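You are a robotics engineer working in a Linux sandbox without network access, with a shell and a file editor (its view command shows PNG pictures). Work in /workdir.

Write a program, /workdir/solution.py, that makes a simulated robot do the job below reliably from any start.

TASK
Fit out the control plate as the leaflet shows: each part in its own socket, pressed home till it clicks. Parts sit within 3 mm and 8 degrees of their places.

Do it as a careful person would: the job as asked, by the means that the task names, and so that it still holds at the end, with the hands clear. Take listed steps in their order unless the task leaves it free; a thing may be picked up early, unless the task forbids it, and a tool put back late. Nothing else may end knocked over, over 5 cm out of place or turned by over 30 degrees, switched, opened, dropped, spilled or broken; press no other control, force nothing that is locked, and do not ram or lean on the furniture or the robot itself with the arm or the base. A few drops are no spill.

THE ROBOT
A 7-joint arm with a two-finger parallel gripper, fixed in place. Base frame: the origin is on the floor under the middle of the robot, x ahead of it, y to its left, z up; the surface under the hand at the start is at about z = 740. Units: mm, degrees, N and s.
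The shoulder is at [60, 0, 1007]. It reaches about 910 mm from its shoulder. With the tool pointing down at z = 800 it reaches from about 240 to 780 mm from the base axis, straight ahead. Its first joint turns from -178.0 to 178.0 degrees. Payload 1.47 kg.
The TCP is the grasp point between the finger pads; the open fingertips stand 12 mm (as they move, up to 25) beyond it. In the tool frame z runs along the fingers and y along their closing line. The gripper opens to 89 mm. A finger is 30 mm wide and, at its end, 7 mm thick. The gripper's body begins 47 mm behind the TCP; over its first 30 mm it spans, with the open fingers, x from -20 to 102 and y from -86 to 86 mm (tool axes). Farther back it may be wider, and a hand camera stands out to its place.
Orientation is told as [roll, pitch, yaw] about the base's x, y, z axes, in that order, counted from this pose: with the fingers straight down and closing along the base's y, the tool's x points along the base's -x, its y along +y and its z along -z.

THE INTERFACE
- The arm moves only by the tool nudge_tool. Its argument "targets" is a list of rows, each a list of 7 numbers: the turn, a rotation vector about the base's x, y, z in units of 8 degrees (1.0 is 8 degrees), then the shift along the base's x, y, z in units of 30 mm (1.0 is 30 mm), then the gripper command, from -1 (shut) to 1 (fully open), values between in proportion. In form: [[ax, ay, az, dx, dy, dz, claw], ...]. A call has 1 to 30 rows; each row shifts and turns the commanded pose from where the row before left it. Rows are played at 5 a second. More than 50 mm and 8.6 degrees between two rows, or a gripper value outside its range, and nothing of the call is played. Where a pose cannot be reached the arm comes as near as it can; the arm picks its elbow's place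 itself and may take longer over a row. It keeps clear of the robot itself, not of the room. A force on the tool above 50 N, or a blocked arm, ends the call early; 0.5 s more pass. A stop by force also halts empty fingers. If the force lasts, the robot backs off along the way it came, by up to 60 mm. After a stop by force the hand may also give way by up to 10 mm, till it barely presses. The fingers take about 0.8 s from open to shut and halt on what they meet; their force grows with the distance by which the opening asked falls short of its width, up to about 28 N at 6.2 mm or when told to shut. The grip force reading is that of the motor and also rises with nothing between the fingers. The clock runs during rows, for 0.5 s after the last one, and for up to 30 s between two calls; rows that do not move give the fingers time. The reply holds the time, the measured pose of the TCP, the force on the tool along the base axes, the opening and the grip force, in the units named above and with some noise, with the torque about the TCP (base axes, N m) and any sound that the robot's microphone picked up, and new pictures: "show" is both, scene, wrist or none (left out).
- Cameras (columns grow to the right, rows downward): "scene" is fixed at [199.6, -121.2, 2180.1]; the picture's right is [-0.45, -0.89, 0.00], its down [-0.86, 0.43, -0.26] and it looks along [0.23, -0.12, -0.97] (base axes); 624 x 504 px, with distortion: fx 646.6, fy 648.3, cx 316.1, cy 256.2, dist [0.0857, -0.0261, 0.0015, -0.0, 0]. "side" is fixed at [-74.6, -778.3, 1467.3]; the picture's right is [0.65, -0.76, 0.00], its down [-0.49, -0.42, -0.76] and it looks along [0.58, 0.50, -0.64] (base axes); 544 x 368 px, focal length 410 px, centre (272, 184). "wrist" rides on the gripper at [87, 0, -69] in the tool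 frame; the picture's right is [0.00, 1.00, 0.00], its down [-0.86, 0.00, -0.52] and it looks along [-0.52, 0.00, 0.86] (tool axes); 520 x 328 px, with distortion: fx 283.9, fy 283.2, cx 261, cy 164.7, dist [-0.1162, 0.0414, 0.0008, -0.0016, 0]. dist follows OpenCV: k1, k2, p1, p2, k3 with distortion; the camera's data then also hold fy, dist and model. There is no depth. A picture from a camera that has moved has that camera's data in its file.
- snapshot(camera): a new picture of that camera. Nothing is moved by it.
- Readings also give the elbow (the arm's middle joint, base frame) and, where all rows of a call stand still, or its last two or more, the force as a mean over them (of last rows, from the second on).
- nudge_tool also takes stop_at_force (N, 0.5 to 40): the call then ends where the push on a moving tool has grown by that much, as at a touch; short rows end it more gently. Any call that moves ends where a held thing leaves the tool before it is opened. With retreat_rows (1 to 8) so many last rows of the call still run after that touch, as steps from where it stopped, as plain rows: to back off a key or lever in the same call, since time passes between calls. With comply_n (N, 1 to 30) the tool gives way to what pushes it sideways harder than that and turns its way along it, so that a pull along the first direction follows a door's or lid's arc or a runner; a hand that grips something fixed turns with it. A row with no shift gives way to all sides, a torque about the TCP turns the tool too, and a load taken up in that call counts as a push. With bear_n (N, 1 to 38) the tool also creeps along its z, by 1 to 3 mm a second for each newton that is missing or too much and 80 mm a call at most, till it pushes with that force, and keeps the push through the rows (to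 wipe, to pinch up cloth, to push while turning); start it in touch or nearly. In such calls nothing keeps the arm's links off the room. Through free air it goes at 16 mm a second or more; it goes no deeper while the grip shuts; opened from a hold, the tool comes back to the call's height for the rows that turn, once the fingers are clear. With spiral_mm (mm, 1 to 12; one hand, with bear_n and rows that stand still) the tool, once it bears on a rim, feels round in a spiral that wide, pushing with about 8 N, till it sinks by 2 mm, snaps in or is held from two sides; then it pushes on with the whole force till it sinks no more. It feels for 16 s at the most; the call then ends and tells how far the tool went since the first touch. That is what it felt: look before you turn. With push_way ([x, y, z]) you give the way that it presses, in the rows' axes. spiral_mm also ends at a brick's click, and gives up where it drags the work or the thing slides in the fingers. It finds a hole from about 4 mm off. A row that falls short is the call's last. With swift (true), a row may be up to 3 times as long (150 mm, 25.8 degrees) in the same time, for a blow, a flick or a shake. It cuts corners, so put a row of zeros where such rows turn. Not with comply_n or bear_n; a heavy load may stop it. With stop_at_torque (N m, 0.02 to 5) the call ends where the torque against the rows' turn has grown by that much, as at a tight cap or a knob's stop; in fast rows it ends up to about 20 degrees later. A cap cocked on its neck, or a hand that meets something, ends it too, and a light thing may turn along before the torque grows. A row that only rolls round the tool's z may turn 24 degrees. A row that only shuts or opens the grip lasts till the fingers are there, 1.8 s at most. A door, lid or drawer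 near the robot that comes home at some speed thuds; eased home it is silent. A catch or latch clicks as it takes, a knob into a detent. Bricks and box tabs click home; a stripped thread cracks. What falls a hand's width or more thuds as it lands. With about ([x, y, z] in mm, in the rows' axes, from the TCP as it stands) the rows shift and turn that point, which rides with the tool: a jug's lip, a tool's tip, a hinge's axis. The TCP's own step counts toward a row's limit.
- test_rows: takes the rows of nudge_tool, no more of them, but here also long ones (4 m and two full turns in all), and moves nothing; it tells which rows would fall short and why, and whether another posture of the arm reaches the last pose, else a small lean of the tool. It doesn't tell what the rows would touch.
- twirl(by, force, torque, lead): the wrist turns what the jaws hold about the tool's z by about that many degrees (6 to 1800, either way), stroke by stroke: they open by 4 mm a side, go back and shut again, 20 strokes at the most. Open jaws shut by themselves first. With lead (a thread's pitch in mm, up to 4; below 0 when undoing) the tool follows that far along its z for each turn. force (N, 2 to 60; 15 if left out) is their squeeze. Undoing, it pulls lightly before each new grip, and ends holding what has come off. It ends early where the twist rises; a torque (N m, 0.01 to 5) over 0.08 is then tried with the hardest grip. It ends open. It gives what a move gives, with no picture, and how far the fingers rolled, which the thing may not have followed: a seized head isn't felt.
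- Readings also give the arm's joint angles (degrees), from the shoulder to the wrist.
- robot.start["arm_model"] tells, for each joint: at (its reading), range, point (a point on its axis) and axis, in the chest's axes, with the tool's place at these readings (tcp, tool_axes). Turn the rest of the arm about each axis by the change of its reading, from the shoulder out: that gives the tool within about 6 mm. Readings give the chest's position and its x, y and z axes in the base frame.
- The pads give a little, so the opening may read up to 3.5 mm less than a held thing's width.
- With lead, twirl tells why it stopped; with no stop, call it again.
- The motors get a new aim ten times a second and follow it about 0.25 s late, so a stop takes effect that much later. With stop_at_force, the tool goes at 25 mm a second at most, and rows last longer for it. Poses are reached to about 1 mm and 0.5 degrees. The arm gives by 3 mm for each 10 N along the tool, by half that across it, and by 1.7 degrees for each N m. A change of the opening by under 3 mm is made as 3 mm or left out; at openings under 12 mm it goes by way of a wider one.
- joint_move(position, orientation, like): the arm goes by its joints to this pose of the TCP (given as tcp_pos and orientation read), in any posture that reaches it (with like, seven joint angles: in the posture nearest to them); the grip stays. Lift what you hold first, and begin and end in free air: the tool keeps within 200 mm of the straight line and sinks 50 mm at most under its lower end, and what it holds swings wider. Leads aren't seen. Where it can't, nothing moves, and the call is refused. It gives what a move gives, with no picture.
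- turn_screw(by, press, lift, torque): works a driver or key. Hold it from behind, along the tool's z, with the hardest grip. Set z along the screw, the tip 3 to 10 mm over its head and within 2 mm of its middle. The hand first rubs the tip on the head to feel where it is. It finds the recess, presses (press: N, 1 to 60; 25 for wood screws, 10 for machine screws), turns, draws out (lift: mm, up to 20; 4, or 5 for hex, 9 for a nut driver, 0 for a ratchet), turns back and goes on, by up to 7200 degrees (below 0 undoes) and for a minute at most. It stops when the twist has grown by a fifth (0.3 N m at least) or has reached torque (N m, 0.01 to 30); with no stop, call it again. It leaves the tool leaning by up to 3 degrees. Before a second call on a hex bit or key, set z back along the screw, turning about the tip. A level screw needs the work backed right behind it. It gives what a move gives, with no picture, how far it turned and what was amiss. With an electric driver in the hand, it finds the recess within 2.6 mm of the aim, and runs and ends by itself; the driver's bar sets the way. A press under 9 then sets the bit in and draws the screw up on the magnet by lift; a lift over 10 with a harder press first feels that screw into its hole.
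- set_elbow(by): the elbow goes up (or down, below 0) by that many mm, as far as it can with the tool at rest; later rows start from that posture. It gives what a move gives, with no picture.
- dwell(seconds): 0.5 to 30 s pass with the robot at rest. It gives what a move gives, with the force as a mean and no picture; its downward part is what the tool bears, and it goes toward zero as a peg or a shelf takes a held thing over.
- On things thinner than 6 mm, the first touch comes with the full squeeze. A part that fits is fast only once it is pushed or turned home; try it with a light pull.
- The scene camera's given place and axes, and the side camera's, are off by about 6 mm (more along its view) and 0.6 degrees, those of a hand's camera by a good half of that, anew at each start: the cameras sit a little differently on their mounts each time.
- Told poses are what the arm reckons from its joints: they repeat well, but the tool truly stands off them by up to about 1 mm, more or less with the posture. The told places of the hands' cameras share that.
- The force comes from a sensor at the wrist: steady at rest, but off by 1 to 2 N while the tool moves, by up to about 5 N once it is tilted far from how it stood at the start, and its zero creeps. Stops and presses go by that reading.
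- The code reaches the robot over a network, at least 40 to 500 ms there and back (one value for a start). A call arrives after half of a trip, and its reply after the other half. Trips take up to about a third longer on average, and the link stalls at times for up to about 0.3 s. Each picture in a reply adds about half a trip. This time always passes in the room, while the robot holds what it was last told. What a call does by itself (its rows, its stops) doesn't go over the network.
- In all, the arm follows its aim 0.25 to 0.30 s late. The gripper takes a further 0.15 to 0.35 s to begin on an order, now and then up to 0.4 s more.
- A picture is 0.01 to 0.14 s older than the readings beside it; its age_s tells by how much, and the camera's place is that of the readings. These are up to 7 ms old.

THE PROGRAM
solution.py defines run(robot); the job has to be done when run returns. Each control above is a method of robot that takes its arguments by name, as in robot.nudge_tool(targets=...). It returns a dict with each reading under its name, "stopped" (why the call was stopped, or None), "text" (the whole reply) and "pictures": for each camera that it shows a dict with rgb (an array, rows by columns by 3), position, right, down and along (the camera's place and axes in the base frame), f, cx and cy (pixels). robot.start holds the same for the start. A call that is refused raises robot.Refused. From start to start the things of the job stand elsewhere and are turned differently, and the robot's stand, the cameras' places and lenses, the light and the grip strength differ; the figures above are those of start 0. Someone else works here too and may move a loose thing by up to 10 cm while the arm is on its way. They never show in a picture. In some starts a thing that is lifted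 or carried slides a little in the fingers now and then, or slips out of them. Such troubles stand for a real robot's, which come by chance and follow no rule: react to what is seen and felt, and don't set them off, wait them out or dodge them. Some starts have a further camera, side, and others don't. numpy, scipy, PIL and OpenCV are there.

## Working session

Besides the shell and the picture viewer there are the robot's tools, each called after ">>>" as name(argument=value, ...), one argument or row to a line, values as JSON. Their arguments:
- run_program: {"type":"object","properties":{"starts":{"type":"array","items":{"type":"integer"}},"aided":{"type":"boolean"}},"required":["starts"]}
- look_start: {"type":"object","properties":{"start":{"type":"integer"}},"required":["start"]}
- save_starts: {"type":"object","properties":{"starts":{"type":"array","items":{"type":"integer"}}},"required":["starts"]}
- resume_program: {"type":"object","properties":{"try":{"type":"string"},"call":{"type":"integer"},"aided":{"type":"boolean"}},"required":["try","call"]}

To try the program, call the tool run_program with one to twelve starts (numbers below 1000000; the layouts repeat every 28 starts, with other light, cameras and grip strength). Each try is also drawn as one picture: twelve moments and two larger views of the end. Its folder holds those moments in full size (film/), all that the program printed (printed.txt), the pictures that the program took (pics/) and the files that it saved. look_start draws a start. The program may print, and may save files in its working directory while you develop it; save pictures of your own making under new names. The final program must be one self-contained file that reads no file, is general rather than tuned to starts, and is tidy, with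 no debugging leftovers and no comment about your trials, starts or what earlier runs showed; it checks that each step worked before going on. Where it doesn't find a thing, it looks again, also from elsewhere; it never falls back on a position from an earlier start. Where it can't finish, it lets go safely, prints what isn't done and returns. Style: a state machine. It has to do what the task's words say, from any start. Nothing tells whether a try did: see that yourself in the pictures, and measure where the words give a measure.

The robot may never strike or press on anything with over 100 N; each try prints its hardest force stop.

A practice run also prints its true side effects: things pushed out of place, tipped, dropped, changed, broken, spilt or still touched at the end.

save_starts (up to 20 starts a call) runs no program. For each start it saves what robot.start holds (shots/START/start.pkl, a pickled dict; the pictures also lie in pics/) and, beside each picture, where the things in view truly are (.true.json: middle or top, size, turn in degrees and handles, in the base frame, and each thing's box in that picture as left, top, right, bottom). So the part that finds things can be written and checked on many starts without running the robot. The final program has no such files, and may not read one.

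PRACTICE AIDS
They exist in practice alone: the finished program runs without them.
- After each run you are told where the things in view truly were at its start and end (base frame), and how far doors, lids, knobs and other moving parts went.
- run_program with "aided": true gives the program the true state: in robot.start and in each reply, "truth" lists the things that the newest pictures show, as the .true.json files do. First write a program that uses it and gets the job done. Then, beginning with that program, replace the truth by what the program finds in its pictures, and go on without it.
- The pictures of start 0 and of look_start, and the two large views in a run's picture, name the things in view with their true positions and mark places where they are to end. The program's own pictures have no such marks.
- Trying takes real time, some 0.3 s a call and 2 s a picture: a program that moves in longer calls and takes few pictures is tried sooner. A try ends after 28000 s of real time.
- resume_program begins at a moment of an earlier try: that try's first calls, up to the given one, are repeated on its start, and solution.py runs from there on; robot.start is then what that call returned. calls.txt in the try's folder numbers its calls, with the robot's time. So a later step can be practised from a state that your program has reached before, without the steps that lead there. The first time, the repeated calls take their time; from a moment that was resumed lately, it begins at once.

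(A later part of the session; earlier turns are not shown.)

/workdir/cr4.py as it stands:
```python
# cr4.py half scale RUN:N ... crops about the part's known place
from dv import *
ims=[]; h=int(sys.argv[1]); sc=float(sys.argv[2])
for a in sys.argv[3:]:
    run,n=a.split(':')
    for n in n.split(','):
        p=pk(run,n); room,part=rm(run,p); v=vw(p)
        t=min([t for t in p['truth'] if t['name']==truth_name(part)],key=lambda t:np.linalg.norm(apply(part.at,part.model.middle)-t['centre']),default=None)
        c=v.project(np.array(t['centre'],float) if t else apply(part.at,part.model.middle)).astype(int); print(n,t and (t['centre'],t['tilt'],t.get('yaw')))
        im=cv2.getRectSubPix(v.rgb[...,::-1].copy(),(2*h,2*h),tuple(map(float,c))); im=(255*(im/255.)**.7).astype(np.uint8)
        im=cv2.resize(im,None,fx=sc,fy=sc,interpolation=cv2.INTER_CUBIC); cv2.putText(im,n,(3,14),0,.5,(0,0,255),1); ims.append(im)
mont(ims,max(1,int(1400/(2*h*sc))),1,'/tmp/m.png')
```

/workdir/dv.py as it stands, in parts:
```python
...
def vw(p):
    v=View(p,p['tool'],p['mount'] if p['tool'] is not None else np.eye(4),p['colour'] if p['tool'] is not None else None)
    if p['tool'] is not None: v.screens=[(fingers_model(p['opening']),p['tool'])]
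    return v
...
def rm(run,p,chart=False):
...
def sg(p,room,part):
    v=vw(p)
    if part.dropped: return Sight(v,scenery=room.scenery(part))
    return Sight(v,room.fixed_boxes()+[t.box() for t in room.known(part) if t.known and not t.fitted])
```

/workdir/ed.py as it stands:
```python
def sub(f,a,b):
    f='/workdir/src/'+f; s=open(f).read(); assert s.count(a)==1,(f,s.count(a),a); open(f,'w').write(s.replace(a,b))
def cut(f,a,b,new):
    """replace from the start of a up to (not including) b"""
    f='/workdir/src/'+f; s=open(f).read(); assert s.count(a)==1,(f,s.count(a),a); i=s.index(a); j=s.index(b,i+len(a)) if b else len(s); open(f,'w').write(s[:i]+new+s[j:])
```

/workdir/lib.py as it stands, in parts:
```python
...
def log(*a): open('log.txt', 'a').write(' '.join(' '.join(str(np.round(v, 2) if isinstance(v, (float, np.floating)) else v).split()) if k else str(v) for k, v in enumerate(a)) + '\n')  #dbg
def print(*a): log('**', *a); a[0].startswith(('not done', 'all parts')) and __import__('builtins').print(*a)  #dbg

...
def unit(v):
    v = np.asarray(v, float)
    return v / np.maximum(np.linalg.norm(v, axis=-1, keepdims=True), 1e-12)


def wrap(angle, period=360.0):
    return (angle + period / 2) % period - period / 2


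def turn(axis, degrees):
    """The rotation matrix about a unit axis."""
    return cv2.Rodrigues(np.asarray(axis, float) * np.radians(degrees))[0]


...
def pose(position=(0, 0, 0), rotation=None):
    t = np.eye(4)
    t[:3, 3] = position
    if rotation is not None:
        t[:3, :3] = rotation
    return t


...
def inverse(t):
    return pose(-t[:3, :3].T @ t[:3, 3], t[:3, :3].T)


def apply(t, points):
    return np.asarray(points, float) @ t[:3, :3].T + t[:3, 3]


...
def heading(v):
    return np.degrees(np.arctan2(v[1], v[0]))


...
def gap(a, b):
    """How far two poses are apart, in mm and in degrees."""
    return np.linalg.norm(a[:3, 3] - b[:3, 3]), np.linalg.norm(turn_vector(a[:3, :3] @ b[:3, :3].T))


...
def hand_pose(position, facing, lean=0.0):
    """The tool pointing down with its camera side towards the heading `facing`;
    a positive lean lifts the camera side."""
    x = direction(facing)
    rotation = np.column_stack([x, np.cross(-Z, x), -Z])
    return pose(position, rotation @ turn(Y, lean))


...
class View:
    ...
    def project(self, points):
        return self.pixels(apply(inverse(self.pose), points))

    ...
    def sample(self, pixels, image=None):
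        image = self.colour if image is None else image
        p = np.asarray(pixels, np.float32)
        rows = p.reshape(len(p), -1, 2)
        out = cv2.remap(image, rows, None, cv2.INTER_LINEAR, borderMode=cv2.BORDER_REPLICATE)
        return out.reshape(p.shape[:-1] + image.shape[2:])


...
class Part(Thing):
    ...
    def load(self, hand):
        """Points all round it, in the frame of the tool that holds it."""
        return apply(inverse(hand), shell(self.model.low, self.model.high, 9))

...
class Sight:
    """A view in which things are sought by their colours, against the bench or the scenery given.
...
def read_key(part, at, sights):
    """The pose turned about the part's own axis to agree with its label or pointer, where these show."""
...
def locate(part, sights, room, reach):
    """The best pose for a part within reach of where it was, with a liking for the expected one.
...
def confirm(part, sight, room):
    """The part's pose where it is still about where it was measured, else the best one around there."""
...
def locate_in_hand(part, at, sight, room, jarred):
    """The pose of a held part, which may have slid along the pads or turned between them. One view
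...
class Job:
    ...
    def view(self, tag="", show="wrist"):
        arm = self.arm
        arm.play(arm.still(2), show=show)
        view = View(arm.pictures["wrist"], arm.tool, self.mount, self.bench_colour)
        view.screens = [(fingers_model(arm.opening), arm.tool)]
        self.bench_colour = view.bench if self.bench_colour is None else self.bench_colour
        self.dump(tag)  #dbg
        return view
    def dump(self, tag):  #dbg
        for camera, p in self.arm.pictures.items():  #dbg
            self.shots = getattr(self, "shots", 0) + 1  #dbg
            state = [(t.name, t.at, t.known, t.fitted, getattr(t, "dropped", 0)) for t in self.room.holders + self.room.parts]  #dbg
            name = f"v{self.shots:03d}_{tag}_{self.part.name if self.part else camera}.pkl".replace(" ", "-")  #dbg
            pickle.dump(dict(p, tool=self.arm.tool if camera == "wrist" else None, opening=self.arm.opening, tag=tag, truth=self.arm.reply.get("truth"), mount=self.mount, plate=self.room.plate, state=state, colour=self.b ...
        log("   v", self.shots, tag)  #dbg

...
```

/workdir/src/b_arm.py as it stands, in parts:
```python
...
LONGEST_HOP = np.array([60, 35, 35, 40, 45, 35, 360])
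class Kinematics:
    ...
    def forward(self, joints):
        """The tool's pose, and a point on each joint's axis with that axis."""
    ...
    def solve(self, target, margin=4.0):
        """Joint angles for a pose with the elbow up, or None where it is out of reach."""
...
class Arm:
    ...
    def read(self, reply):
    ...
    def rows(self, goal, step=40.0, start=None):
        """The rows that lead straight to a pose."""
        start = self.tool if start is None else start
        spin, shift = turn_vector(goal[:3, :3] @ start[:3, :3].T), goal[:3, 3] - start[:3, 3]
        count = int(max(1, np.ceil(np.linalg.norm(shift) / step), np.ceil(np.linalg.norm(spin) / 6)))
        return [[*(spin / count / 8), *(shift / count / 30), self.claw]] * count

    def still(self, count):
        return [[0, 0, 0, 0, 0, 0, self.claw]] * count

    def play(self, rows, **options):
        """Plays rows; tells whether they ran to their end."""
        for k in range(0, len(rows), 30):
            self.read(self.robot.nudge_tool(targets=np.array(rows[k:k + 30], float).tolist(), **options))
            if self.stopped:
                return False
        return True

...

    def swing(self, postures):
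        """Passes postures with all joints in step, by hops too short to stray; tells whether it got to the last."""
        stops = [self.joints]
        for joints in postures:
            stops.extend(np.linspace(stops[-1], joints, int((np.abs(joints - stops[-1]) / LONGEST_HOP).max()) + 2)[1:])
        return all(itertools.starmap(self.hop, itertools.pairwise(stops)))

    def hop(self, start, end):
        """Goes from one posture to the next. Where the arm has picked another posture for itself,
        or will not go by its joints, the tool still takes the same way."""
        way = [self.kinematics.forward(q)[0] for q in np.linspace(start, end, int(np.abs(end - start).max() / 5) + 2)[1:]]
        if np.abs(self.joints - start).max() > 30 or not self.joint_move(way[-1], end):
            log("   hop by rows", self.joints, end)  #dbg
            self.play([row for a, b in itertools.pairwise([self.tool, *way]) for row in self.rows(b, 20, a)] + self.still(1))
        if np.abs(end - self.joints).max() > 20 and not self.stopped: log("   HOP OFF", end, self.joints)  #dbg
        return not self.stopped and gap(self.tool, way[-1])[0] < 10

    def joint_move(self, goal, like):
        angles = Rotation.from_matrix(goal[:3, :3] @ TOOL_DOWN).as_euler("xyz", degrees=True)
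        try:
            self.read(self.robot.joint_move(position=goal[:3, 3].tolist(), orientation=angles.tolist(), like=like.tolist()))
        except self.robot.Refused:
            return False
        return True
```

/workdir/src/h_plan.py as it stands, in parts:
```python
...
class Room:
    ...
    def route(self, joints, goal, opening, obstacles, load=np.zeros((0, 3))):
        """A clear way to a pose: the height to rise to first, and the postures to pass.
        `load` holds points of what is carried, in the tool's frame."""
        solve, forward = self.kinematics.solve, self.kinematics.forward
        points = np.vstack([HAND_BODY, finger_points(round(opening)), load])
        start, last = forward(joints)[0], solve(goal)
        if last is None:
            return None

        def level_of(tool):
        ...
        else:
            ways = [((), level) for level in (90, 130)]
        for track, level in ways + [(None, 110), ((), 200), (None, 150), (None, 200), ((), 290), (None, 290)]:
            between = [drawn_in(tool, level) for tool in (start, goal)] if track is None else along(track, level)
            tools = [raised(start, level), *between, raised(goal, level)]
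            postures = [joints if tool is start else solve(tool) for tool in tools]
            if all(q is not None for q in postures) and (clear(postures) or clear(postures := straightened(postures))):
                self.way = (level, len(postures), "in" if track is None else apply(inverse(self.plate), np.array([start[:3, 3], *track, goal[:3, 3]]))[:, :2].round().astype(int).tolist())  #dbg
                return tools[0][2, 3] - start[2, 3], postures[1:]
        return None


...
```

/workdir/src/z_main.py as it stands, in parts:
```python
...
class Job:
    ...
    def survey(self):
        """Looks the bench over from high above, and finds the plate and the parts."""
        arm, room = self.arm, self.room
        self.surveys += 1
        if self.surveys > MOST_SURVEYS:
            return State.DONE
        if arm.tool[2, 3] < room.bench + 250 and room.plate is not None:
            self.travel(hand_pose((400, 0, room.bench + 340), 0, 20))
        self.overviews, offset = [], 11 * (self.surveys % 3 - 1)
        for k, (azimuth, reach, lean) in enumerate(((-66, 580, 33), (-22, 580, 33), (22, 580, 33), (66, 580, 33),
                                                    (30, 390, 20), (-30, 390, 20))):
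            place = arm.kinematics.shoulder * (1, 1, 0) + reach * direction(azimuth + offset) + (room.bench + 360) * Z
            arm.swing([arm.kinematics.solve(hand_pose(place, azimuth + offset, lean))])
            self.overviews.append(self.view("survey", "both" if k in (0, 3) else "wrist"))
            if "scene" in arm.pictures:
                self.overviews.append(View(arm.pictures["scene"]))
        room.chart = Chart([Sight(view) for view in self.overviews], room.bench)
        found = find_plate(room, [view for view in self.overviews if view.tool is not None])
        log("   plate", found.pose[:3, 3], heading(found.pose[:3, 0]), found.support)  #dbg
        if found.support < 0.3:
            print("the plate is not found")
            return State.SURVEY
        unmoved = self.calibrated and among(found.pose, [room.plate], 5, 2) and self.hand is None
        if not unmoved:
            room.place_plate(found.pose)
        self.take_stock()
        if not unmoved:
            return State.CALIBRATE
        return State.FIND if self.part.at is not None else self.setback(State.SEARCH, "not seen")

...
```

>>> resume_program(
  try="020_start67",
  call=222,
  aided=true,
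)

```text
start 67: the program ran to its end; ended at 371 s after 3 calls; force stops 0; side effects: cp relay2 is still touched; picture: runs/021_start67/film.png
truly, at the start (base frame, mm): control plate middle [425.0, -174.0, 762.0], turned 169.0 degrees; control box middle [316.0, 153.0, 767.0], turned 40.0 degrees; orange relay middle [692.0, -421.0, 751.0], turned 113.0 degrees; blue relay middle [657.0, -354.0, 751.0], turned -95.0 degrees; yellow relay middle [469.0, -342.0, 751.0], turned 141.0 degrees; flame card middle [560.0, 143.0, 770.0], turned -71.0 degrees; green terminal plug middle [637.0, -142.0, 748.0], turned -102.0 degrees; brown terminal plug middle [360.0, -3.0, 748.0], turned 132.0 degrees; white terminal plug middle [663.0, 52.0, 748.0], turned 4.0 degrees; ceramic fuse middle [309.0, -327.0, 747.0], turned -146.0 degrees; ceramic fuse middle [464.0, -444.0, 747.0], turned 172.0 degrees; fuse cover middle [550.0, -522.0, 753.0], turned -132.0 degrees; red lamp lens middle [644.0, -468.0, 749.0], turned 14.0 degrees; green lamp lens middle [582.0, -31.0, 749.0], turned -161.0 degrees; timer knob middle [723.0, -203.0, 749.0], turned -47.0 degrees; plug block middle [549.0, 175.0, 746.0], turned -71.0 degrees
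truly, at the end (base frame, mm): control plate middle [425.0, -174.0, 762.0], turned 169.0 degrees; control box middle [473.0, -230.0, 781.0], turned 169.0 degrees; orange relay middle [379.0, -212.0, 777.0], turned 169.0 degrees; blue relay middle [394.0, -407.0, 804.0], turned 168.0 degrees; yellow relay middle [469.0, -342.0, 751.0], turned 141.0 degrees; flame card middle [417.0, -220.0, 779.0], turned 169.0 degrees; green terminal plug middle [637.0, -142.0, 748.0], turned -102.0 degrees; brown terminal plug middle [360.0, -3.0, 748.0], turned 132.0 degrees; white terminal plug middle [663.0, 52.0, 748.0], turned 4.0 degrees; ceramic fuse middle [309.0, -327.0, 747.0], turned -146.0 degrees; ceramic fuse middle [464.0, -444.0, 747.0], turned 172.0 degrees; fuse cover middle [550.0, -522.0, 753.0], turned -132.0 degrees; red lamp lens middle [644.0, -468.0, 749.0], turned 14.0 degrees; green lamp lens middle [582.0, -31.0, 749.0], turned -161.0 degrees; timer knob middle [723.0, -203.0, 749.0], turned -47.0 degrees; fuse cradle middle [560.0, -395.0, 744.0], turned -90.0 degrees
start 367.8 [ 325.6 -417.3  811.5] q [-127.6   48.9   41.7  140.4  -65.2  -31.3  -15.1] elbow [-63.0, -216.9, 1169.9] None 28.1
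own [-85.2  38.5  -0.  135.4 -67.7 -57.1   6.4] [  79. -223. 1204.] [ -63. -217. 1170.]
elbow 369.0 [ 324.8 -417.7  811.5] q [-107.2   40.8   21.6  137.4  -68.9  -45.3   -1.9] elbow [11.1, -224.0, 1197.0] None 28.1
(np.float64(0.8944271909999159), np.float64(0.1414213472624225)) time_s: 369.0
tcp_pos: [324.8, -417.7, 811.5]
orientation: [0.3, 59.7, 159.3]
ft_force: [-0.5, 0.4, -2.6]
wrist_torque: [-0.14, -0.29, -0.01]
opening: 28.1
grasp_force: 28.0
joint angles: [-107.2, 40.
elbow 370.1 [ 324.8 -417.9  811.8] q [-94.2  38.8   8.8 136.2 -68.4 -52.5   3.3] elbow [52.0, -223.9, 1203.1] None 28.1
(np.float64(1.044030650891031), np.float64(0.1414213472624225)) time_s: 370.1
tcp_pos: [324.8, -417.9, 811.8]
orientation: [0.3, 59.7, 159.3]
ft_force: [-0.4, 0.6, -2.4]
wrist_torque: [-0.15, -0.25, -0.04]
opening: 28.1
grasp_force: 28.2
joint angles: [-94.2, 38.8
jm 371.3 [ 376.4 -401.2  820.7] q [-73.3  27.   -1.  136.6 -67.  -38.8  -1.3] elbow [111.0, -173.0, 1243.9] None 28.1
```

```bash
cd /workdir && python3 - <<'E'
from ed import *
cut('b_arm.py','    def swing(self, postures):','    def joint_move(self, goal, like):','''    def swing(self, postures):
        """Passes from the first posture to the last with all joints in step, by hops too short
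        to stray; tells whether it got there."""
        stops = postures[:1]
        for joints in postures[1:]:
            stops.extend(np.linspace(stops[-1], joints, int((np.abs(joints - stops[-1]) / LONGEST_HOP).max()) + 2)[1:])
        return all(itertools.starmap(self.hop, itertools.pairwise(stops)))

    def hop(self, start, end):
        """Goes from one posture to the next. Where the arm has picked another posture for itself,
        or will not go by its joints, the tool still takes the same way."""
        def way_from(joints):
            count = int(np.abs(end - start).max() / 5) + 4
            return [self.kinematics.forward(q)[0] for q in np.linspace(joints, end, count)[1:]]

        def strays():
            return any(max(gap(a, b)) > 7 for a, b in zip(way, way_from(self.joints)))

        way = way_from(start)
        for _ in range(4):
            if strays() and abs(self.joints[2]) > 10:
                log("   elbow", self.joints, start)  #dbg
                self.read(self.robot.set_elbow(by=300))
        if strays() or not self.joint_move(way[-1], end):
            log("   hop by rows", strays(), self.joints, end)  #dbg
            self.play([row for a, b in itertools.pairwise([self.tool, *way]) for row in self.rows(b, 20, a)] + self.still(1))
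        if np.abs(end - self.joints).max() > 20 and not self.stopped: log("   HOP OFF", end, self.joints)  #dbg
        return not self.stopped and gap(self.tool, way[-1])[0] < 10

''')
sub('b_arm.py','''        except self.robot.Refused:
''','''        except self.robot.Refused:
            log("   refused", str(__import__("sys").exc_info()[1])[:150])  #dbg
''')
sub('h_plan.py','return tools[0][2, 3] - start[2, 3], postures[1:]','return tools[0][2, 3] - start[2, 3], postures')
sub('h_plan.py','the height to rise to first, and the postures to pass.','how far to rise first, and the postures from there on.')
sub('z_main.py','arm.swing([arm.kinematics.solve(hand_pose(place, azimuth + offset, lean))])','arm.swing([arm.joints, arm.kinematics.solve(hand_pose(place, azimuth + offset, lean))])')
E
cat ed.py; python3 build.py lib; cat > kn2.py <<'E'
from dv import *
for f in sorted(glob.glob('runs/0[12]*/v*_held_timer*')):
    p=pickle.load(open(f,'rb')); run=f.split('/')[1]
    if run<'015' : continue
    room,part=rm(run,p); v=vw(p); v.light=.3; S=Sight(v); at=p['tool']@inverse(p['hand'])
    t=[t for t in p['truth'] if t['name']=='timer knob']
    if not t or t[0]['tilt']>5: continue
    fo=locate_in_hand(part,at,S,room,False)
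    k=read_key(part,fo.pose,[S])
    e=lambda T: round(wrap(heading(T[:3,0])-t[0]['yaw']),1)
    print(f[5:22],e(at),e(fo.pose),e(k),((apply(k,part.model.middle)-apply(fo.pose,part.model.middle))@v.tool[:3,:3]).round(2),round(unit(v.pose[:3,3]-at[:3,3])@at[:3,2],2))
E
timeout 500 python3 kn2.py
```

```text
def sub(f,a,b):
    f='/workdir/src/'+f; s=open(f).read(); assert s.count(a)==1,(f,s.count(a),a); open(f,'w').write(s.replace(a,b))
def cut(f,a,b,new):
    """replace from the start of a up to (not including) b"""
    f='/workdir/src/'+f; s=open(f).read(); assert s.count(a)==1,(f,s.count(a),a); i=s.index(a); j=s.index(b,i+len(a)) if b else len(s); open(f,'w').write(s[:i]+new+s[j:])
015_start29/v102_ -1.0 -1.2 -5.3 [-0.05  0.03  0.15] 0.76
015_start38/v095_ 2.8 2.8 87.5 [-0.17  0.02  0.38] 0.75
015_start40/v088_ 0.9 1.0 6.3 [-0.18 -0.03  0.48] 0.75
015_start41/v227_ 3.8 3.5 -0.1 [-0.21  0.18  0.27] 0.77
015_start41/v229_ 0.8 0.8 91.4 [-0.38 -0.02  0.74] 0.76
015_start42/v105_ -2.3 -2.4 -4.9 [-0.37  0.03  0.43] 0.74
015_start43/v092_ 1.3 1.3 98.2 [ 0.24  0.12 -0.55] 0.77
015_start45/v089_ 0.1 0.2 3.4 [-0.25  0.06  0.54] 0.75
015_start46/v212_ -1.0 -1.1 -2.1 [-0.06  0.01  0.08] 0.74
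015_start47/v218_ -0.4 -0.5 -1.7 [-0.21  0.05  0.24] 0.82
015_start47/v220_ -0.5 -0.6 -90.1 [ 0.   -0.02  0.06] 0.77
015_start48/v091_ -0.1 -0.3 -6.5 [-0.05  0.03  0.16] 0.76
015_start49/v087_ 1.6 1.6 92.8 [-0.25  0.07  0.55] 0.77
017_start28/v110_ 0.6 0.7 100.3 [-0.21 -0.01  0.54] 0.74
017_start51/v117_ 0.6 0.7 87.4 [-0.15  0.04  0.46] 0.77
017_start52/v091_ 0.1 -0.1 -2.2 [-0.07  0.11  0.11] 0.74
017_start52/v093_ 2.0 2.0 89.7 [-0.26  0.09  0.57] 0.75
017_start53/v121_ 1.6 1.6 3.7 [-0.07  0.03  0.22] 0.76
017_start54/v144_ -6.1 -5.8 0.3 [-0.15  0.01 -0.1 ] 0.98
017_start54/v146_ -1.2 -1.4 -77.7 [ 0.01 -0.04  0.11] 0.76
017_start55/v106_ 0.6 0.5 -0.7 [-0.23  0.06  0.26] 0.96
017_start55/v108_ -3.0 -3.1 -5.0 [-0.03  0.03  0.08] 0.76
019_start30/v095_ -0.5 -0.4 1.4 [-0.06  0.03  0.26] 0.78
019_start31/v090_ -0.9 -1.1 -5.5 [ 0.01 -0.01  0.12] 0.76
019_start37/v108_ 0.8 0.8 2.3 [-0.22 -0.03  0.44] 0.76
019_start44/v090_ 3.0 3.0 100.6 [-0.42  0.05  0.69] 0.73
019_start50/v089_ 2.7 2.8 89.2 [-0.14  0.04  0.51] 0.76
019_start69/v086_ 0.9 0.8 -0.6 [-0.03  0.09  0.03] 0.76
019_start69/v088_ 0.1 0.1 5.2 [-0.45 -0.02  0.93] 0.75
019_start74/v197_ -2.2 -2.3 -84.0 [-0.02 -0.02  0.08] 0.75
019_start75/v091_ -1.0 -1.1 -2.5 [-0.11  0.09  0.15] 0.83
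019_start75/v093_ -2.2 -2.3 -6.1 [-0.3   0.04  0.36] 0.76
019_start82/v090_ -0.5 -0.6 -1.1 [-0.06  0.04  0.09] 0.98
019_start82/v092_ -2.3 -2.3 -81.4 [ 0.   -0.02  0.03] 0.75
020_start56/v092_ 2.6 2.6 2.6 [-0.12 -0.    0.19] 0.77
020_start57/v095_ -3.2 -3.2 -7.0 [-0.02 -0.    0.05] 0.73
020_start58/v088_ -11.5 -11.5 141.5 [-0.08  0.08  0.19] 0.76
020_start59/v090_ -1.3 -1.6 -6.3 [-0.03  0.03  0.16] 0.75
020_start60/v093_ -2.8 -2.9 -88.3 [-0.02 -0.07  0.07] 0.71
020_start61/v088_ -1.6 -1.7 -90.6 [ 0.01 -0.02  0.  ] 0.76
020_start62/v086_ 2.4 2.5 5.2 [-0.2  -0.03  0.41] 0.74
020_start63/v092_ -2.1 -2.2 -4.3 [-0.29 -0.01  0.38] 0.75
020_start64/v099_ -0.7 -0.9 -6.5 [-0.05  0.03  0.12] 0.76
020_start65/v097_ 2.0 2.0 4.3 [-0.25  0.01  0.45] 0.75
020_start66/v084_ 2.8 2.8 100.6 [-0.35  0.05  0.74] 0.75
020_start67/v100_ -2.8 -2.9 -5.0 [-0.23  0.01  0.31] 0.77
```

```bash
cd /workdir && python3 cr4.py 40 3.4 020_start58:88,89 020_start60:93 020_start61:88 020_start66:84 020_start57:95 020_start64:99 019_start44:90 019_start31:90 019_start69:88 >/dev/null
```

```text
(no output)
```

View /tmp/m.png

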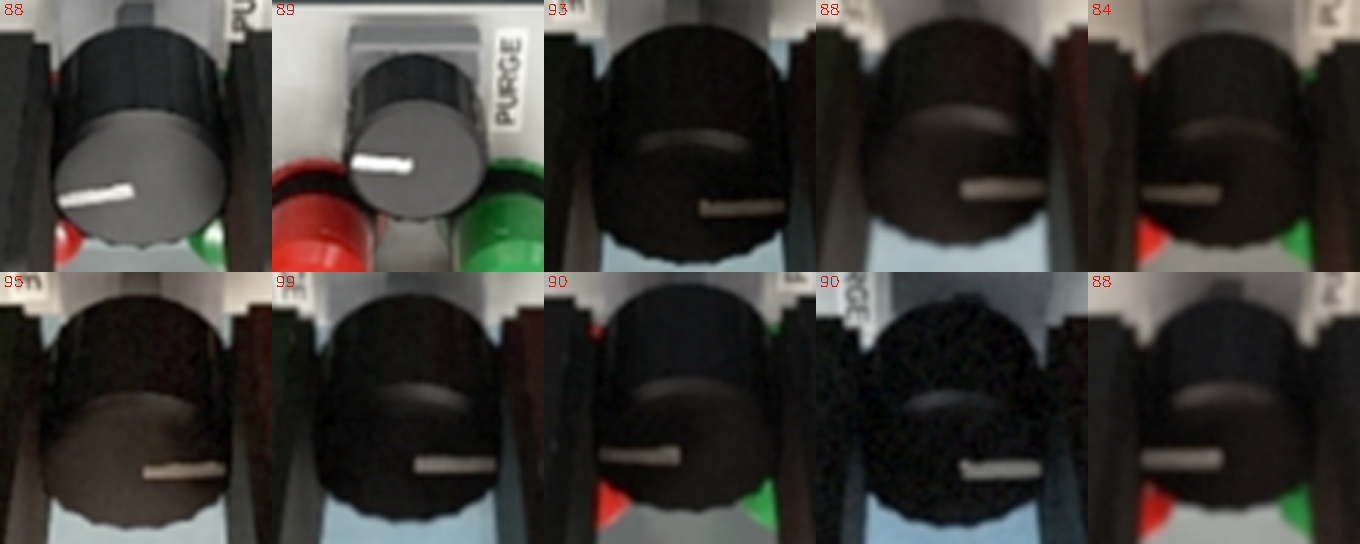

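```bash
cd /workdir && cat > kn3.py <<'E'
from dv import *
def pointer_spin(at, views, slack, reach=180):
    spins, across = np.arange(-reach, reach, 0.5), np.linspace(-4, 4, 81)
    strip = np.array([(x, y, 17.6) for x in across for y in np.linspace(2, 9.2, 10)])
    points = apply(at, np.array([strip @ turn(Z, spin).T for spin in spins]))
    bright = sum(view.sample(view.project(points), view.tone)[..., 0] for view in views).reshape(len(spins), len(across), -1)
    ridge = -gaussian_filter1d(bright.mean(2), SG, axis=1, order=2)
    ridge=ridge * np.exp(-0.5 * (across / slack) ** 2)*(np.abs(across)<2.2)
    return spins[ridge.max(1).argmax()]
from scipy.ndimage import gaussian_filter1d
import os
if not os.path.exists('/tmp/kn.pkl'):
  D=[]
  for f in sorted(glob.glob('runs/0[12]*/v*_timer*')):
    run=f.split('/')[1]
    if run<'015' or not any(k in f for k in('held','approach','find')): continue
    p=pickle.load(open(f,'rb'))
    t=[t for t in p['truth'] if t['name']=='timer knob']
    if not t or t[0]['tilt']>5: continue
    room,part=rm(run,p); v=vw(p)
    if 'held' in f: v.light=.3; at=locate_in_hand(part,p['tool']@inverse(p['hand']),Sight(v),room,False).pose
    elif 'find' in f: at=locate(part,[sg(p,room,part)],room,150).pose
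    else: at=confirm(part,sg(p,room,part),room).pose
    D.append((f,p['tag'],at,t[0]['yaw'],p))
  pickle.dump(D,open('/tmp/kn.pkl','wb'))
D=pickle.load(open('/tmp/kn.pkl','rb')); V=[vw(d[4]) for d in D]
for tag in ('find','approach','held'):
    print(tag,'old',np.round([wrap(heading(at[:3,0])-yaw) for f,t,at,yaw,p in D if t==tag],1).std().round(2))
    for SG in (5,8):
      for slack in (2,5,50):
        e=np.array([wrap(heading(at[:3,0])+pointer_spin(at,[v],slack)-yaw) for (f,t,at,yaw,p),v in zip(D,V) if t==tag and unit(v.pose[:3,3]-at[:3,3])@at[:3,2]>.55])
        print(SG,slack,len(e),e.mean().round(2),e.std().round(2),np.sort(np.abs(e))[-4:].round(1))
E
timeout 570 python3 kn3.py
```

```text
find old 0.87
5 2 40 -0.37 1.76 [3.2 4.  4.1 4.7]
5 5 40 -0.32 1.81 [3.  3.2 3.7 4.1]
5 50 40 -0.58 2.55 [4.4 4.8 5.2 5.9]
8 2 40 -0.17 0.82 [1.6 1.6 1.7 2. ]
8 5 40 -0.13 0.78 [1.4 1.6 1.6 1.7]
8 50 40 -0.24 0.97 [1.7 1.7 2.4 2.5]
approach old 15.44
5 2 47 -0.29 2.82 [5.  5.7 6.  6. ]
5 5 47 -0.27 1.43 [2.4 2.6 2.8 2.8]
5 50 47 -0.19 1.39 [3.2 3.3 3.3 4.4]
8 2 47 -0.04 1.24 [2.3 2.5 2.8 3. ]
8 5 47 -0.03 0.76 [1.3 1.3 1.5 1.7]
8 50 47 0.0 0.85 [1.4 1.7 1.8 2.2]
held old 2.61
5 2 46 -0.62 3.15 [5.8 5.9 6.2 7.3]
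5 5 46 0.04 2.87 [5.1 6.3 6.6 8. ]
5 50 46 0.41 3.05 [6.3 6.3 7.6 8. ]
8 2 46 -0.75 2.04 [3.1 3.4 5.3 6.8]
8 5 46 -0.28 2.13 [3.7 4.7 5.4 7.8]
8 50 46 -0.07 2.46 [4.2 4.7 5.9 9.3]
```

```bash
cd /workdir && cat > kn4.py <<'E'
from dv import *
from scipy.ndimage import gaussian_filter1d
def pointer_spin(at, views, slack, SG, lin, lo, hi, norm, reach=180):
    spins, across = np.arange(-reach, reach, 0.5), np.linspace(-5, 5, 101)
    strip = np.array([(x, y, 17.6) for x in across for y in np.linspace(lo, hi, 10)])
    points = apply(at, np.array([strip @ turn(Z, spin).T for spin in spins]))
    bright = sum(view.sample(view.project(points), view.colour if lin else view.tone)[..., 0] for view in views).reshape(len(spins), len(across), -1)
    ridge = -gaussian_filter1d(bright, SG, axis=1, order=2)
    ridge = ridge.mean(2) if not norm else np.sqrt(np.maximum(ridge,0)).mean(2)**2
    ridge=ridge * np.exp(-0.5 * (across / slack) ** 2)*(np.abs(across)<2.2)
    return spins[ridge.max(1).argmax()]
D=pickle.load(open('/tmp/kn.pkl','rb')); V=[vw(d[4]) for d in D]
for tag in ('held',):
    for SG,lin,(lo,hi),slack in itertools.product((8,11),(0,1),((2,9.2),(1.5,8.5),(1,10)),(5,50)):
        e=np.array([wrap(heading(at[:3,0])+pointer_spin(at,[v],slack,SG,lin,lo,hi,0,25)-yaw) for (f,t,at,yaw,p),v in zip(D,V) if t==tag])
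        print(SG,lin,lo,hi,slack,len(e),e.mean().round(2),e.std().round(2),np.sort(np.abs(e))[-4:].round(1))
for (f,t,at,yaw,p),v in zip(D,V):
    if t=='held': print(f[5:22],round(wrap(heading(at[:3,0])-yaw),1),round(wrap(heading(at[:3,0])+pointer_spin(at,[v],50,8,1,2,9.2,0,25)-yaw),1),round(at[:3,1]@p['tool'][:3,1]),end=' | ')
E
timeout 570 python3 kn4.py
```

```text
8 0 2 9.2 5 46 -0.28 2.13 [3.7 4.7 5.4 7.8]
8 0 2 9.2 50 46 -0.07 2.46 [4.2 4.7 5.9 9.3]
8 0 1.5 8.5 5 46 -0.22 2.36 [4.2 4.7 5.4 7.8]
8 0 1.5 8.5 50 46 -0.05 2.68 [5.2 5.2 5.9 9.3]
8 0 1 10 5 46 -0.32 2.39 [3.7 4.2 6.4 8.3]
8 0 1 10 50 46 -0.19 2.55 [4.2 5.2 6.9 8.3]
8 1 2 9.2 5 46 -0.24 2.29 [4.2 4.7 5.4 8.3]
8 1 2 9.2 50 46 -0.14 2.5 [4.7 5.2 6.4 8.8]
8 1 1.5 8.5 5 46 -0.24 2.48 [4.2 5.7 6.4 8.3]
8 1 1.5 8.5 50 46 -0.11 2.8 [5.2 6.2 7.4 9.3]
8 1 1 10 5 46 -0.12 2.39 [4.2 4.2 6.4 8.3]
8 1 1 10 50 46 -0.1 2.73 [4.7 5.2 7.4 8.8]
11 0 2 9.2 5 46 -0.26 1.79 [2.7 3.3 4.4 7.3]
11 0 2 9.2 50 46 -0.1 2.02 [3.3 3.7 5.4 7.8]
11 0 1.5 8.5 5 46 -0.29 1.84 [3.1 3.2 4.4 6.8]
11 0 1.5 8.5 50 46 0.03 2.08 [4.  4.2 5.4 6.8]
11 0 1 10 5 46 -0.23 1.84 [2.7 2.8 5.4 7.3]
11 0 1 10 50 46 -0.07 1.99 [2.8 3.6 6.4 7.3]
11 1 2 9.2 5 46 -0.24 1.88 [3.  3.3 4.9 7.3]
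11 1 2 9.2 50 46 -0.04 2.1 [3.3 3.7 5.4 7.8]
11 1 1.5 8.5 5 46 -0.17 1.97 [3.2 4.  4.4 7.3]
11 1 1.5 8.5 50 46 -0.04 2.16 [4.  4.2 5.4 7.3]
11 1 1 10 5 46 -0.16 1.97 [2.9 3.5 5.9 7.3]
11 1 1 10 50 46 0.02 2.14 [3.2 3.5 6.4 8.3]
015_start29/v102_ -1.2 2.8 1 | 015_start38/v095_ 2.8 -4.7 -1 | 015_start40/v088_ 1.0 -0.5 -1 | 015_start41/v227_ 3.5 -0.0 0 | 015_start41/v229_ 0.8 -5.2 -1 | 015_start42/v105_ -2.4 1.6 1 | 015_start43/v092_ 1.3 1.3 -1 | 015_start45/v089_ 0.2 -8.8 -1 | 015_start46/v212_ -1.1 0.9 1 | 015_start47/v218_ -0.5 -1.0 0 | 015_start47/v220_ -0.6 6.4 1 | 015_start48/v091_ -0.3 0.2 1 | 015_start49/v087_ 1.6 -0.4 -1 | 017_start28/v110_ 0.7 0.2 -1 | 017_start51/v117_ 0.7 3.7 -1 | 017_start52/v091_ -0.1 -3.1 0 | 017_start52/v093_ 2.0 0.0 -1 | 017_start53/v121_ 1.6 1.1 -1 | 017_start54/v144_ -5.8 0.7 1 | 017_start54/v146_ -1.4 -1.4 1 | 017_start55/v106_ 0.5 -1.0 0 | 017_start55/v108_ -3.1 -1.6 1 | 019_start30/v095_ -0.4 0.6 -1 | 019_start31/v090_ -1.1 1.9 1 | 019_start37/v108_ 0.8 -4.2 -1 | 019_start44/v090_ 3.0 3.0 -1 | 019_start50/v089_ 2.8 0.8 -1 | 019_start69/v086_ 0.8 -0.2 0 | 019_start69/v088_ 0.1 0.1 -1 | 019_start74/v197_ -2.3 -2.8 1 | 019_start75/v091_ -1.1 -0.1 0 | 019_start75/v093_ -2.3 -0.3 1 | 019_start82/v090_ -0.6 -0.6 1 | 019_start82/v092_ -2.3 1.2 1 | 020_start56/v092_ 2.6 -3.4 -1 | 020_start57/v095_ -3.2 1.8 1 | 020_start58/v088_ -11.5 1.5 -1 | 020_start59/v090_ -1.6 1.9 1 | 020_start60/v093_ -2.9 -0.4 1 | 020_start61/v088_ -1.7 0.3 1 | 020_start62/v086_ 2.5 0.5 -1 | 020_start63/v092_ -2.2 0.3 1 | 020_start64/v099_ -0.9 -1.4 1 | 020_start65/v097_ 2.0 -1.5 -1 | 020_start66/v084_ 2.8 2.8 -1 | 020_start67/v100_ -2.9 0.6 1 | 
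```

```bash
cd /workdir && wc -l src/*.py && cat build.py
```

```text
   100 src/a_geom.py
   179 src/b_arm.py
    84 src/c_hand.py
   126 src/d_view.py
   297 src/e_model.py
   108 src/f_things.py
   143 src/g_parts.py
   390 src/h_plan.py
   506 src/i_find.py
   543 src/z_main.py
  2476 total
"""build.py [final|lib|X.py]: src -> solution.py (dev: keeps #dbg lines and src/dev_*.py; final: strips them)"""
import sys,glob,re
mode=sys.argv[1] if len(sys.argv)>1 else 'dev'
mods=sorted(glob.glob('/workdir/src/[a-z]_*.py'))
txt='\n\n'.join(open(m).read().strip('\n')+'\n' for m in mods)
open('/workdir/lib.py','w').write(txt)
if mode=='final':
    txt=''.join(l for l in txt.splitlines(True) if not l.rstrip().endswith('#dbg')).replace(' as refusal:',':')
    txt=re.sub(r'\n{4,}','\n\n\n',txt)
elif mode.endswith('.py'):
    for f in sys.argv[1:]: txt+='\n\n'+open(f).read()
if mode!='lib': open('/workdir/solution.py','w').write(txt)
```

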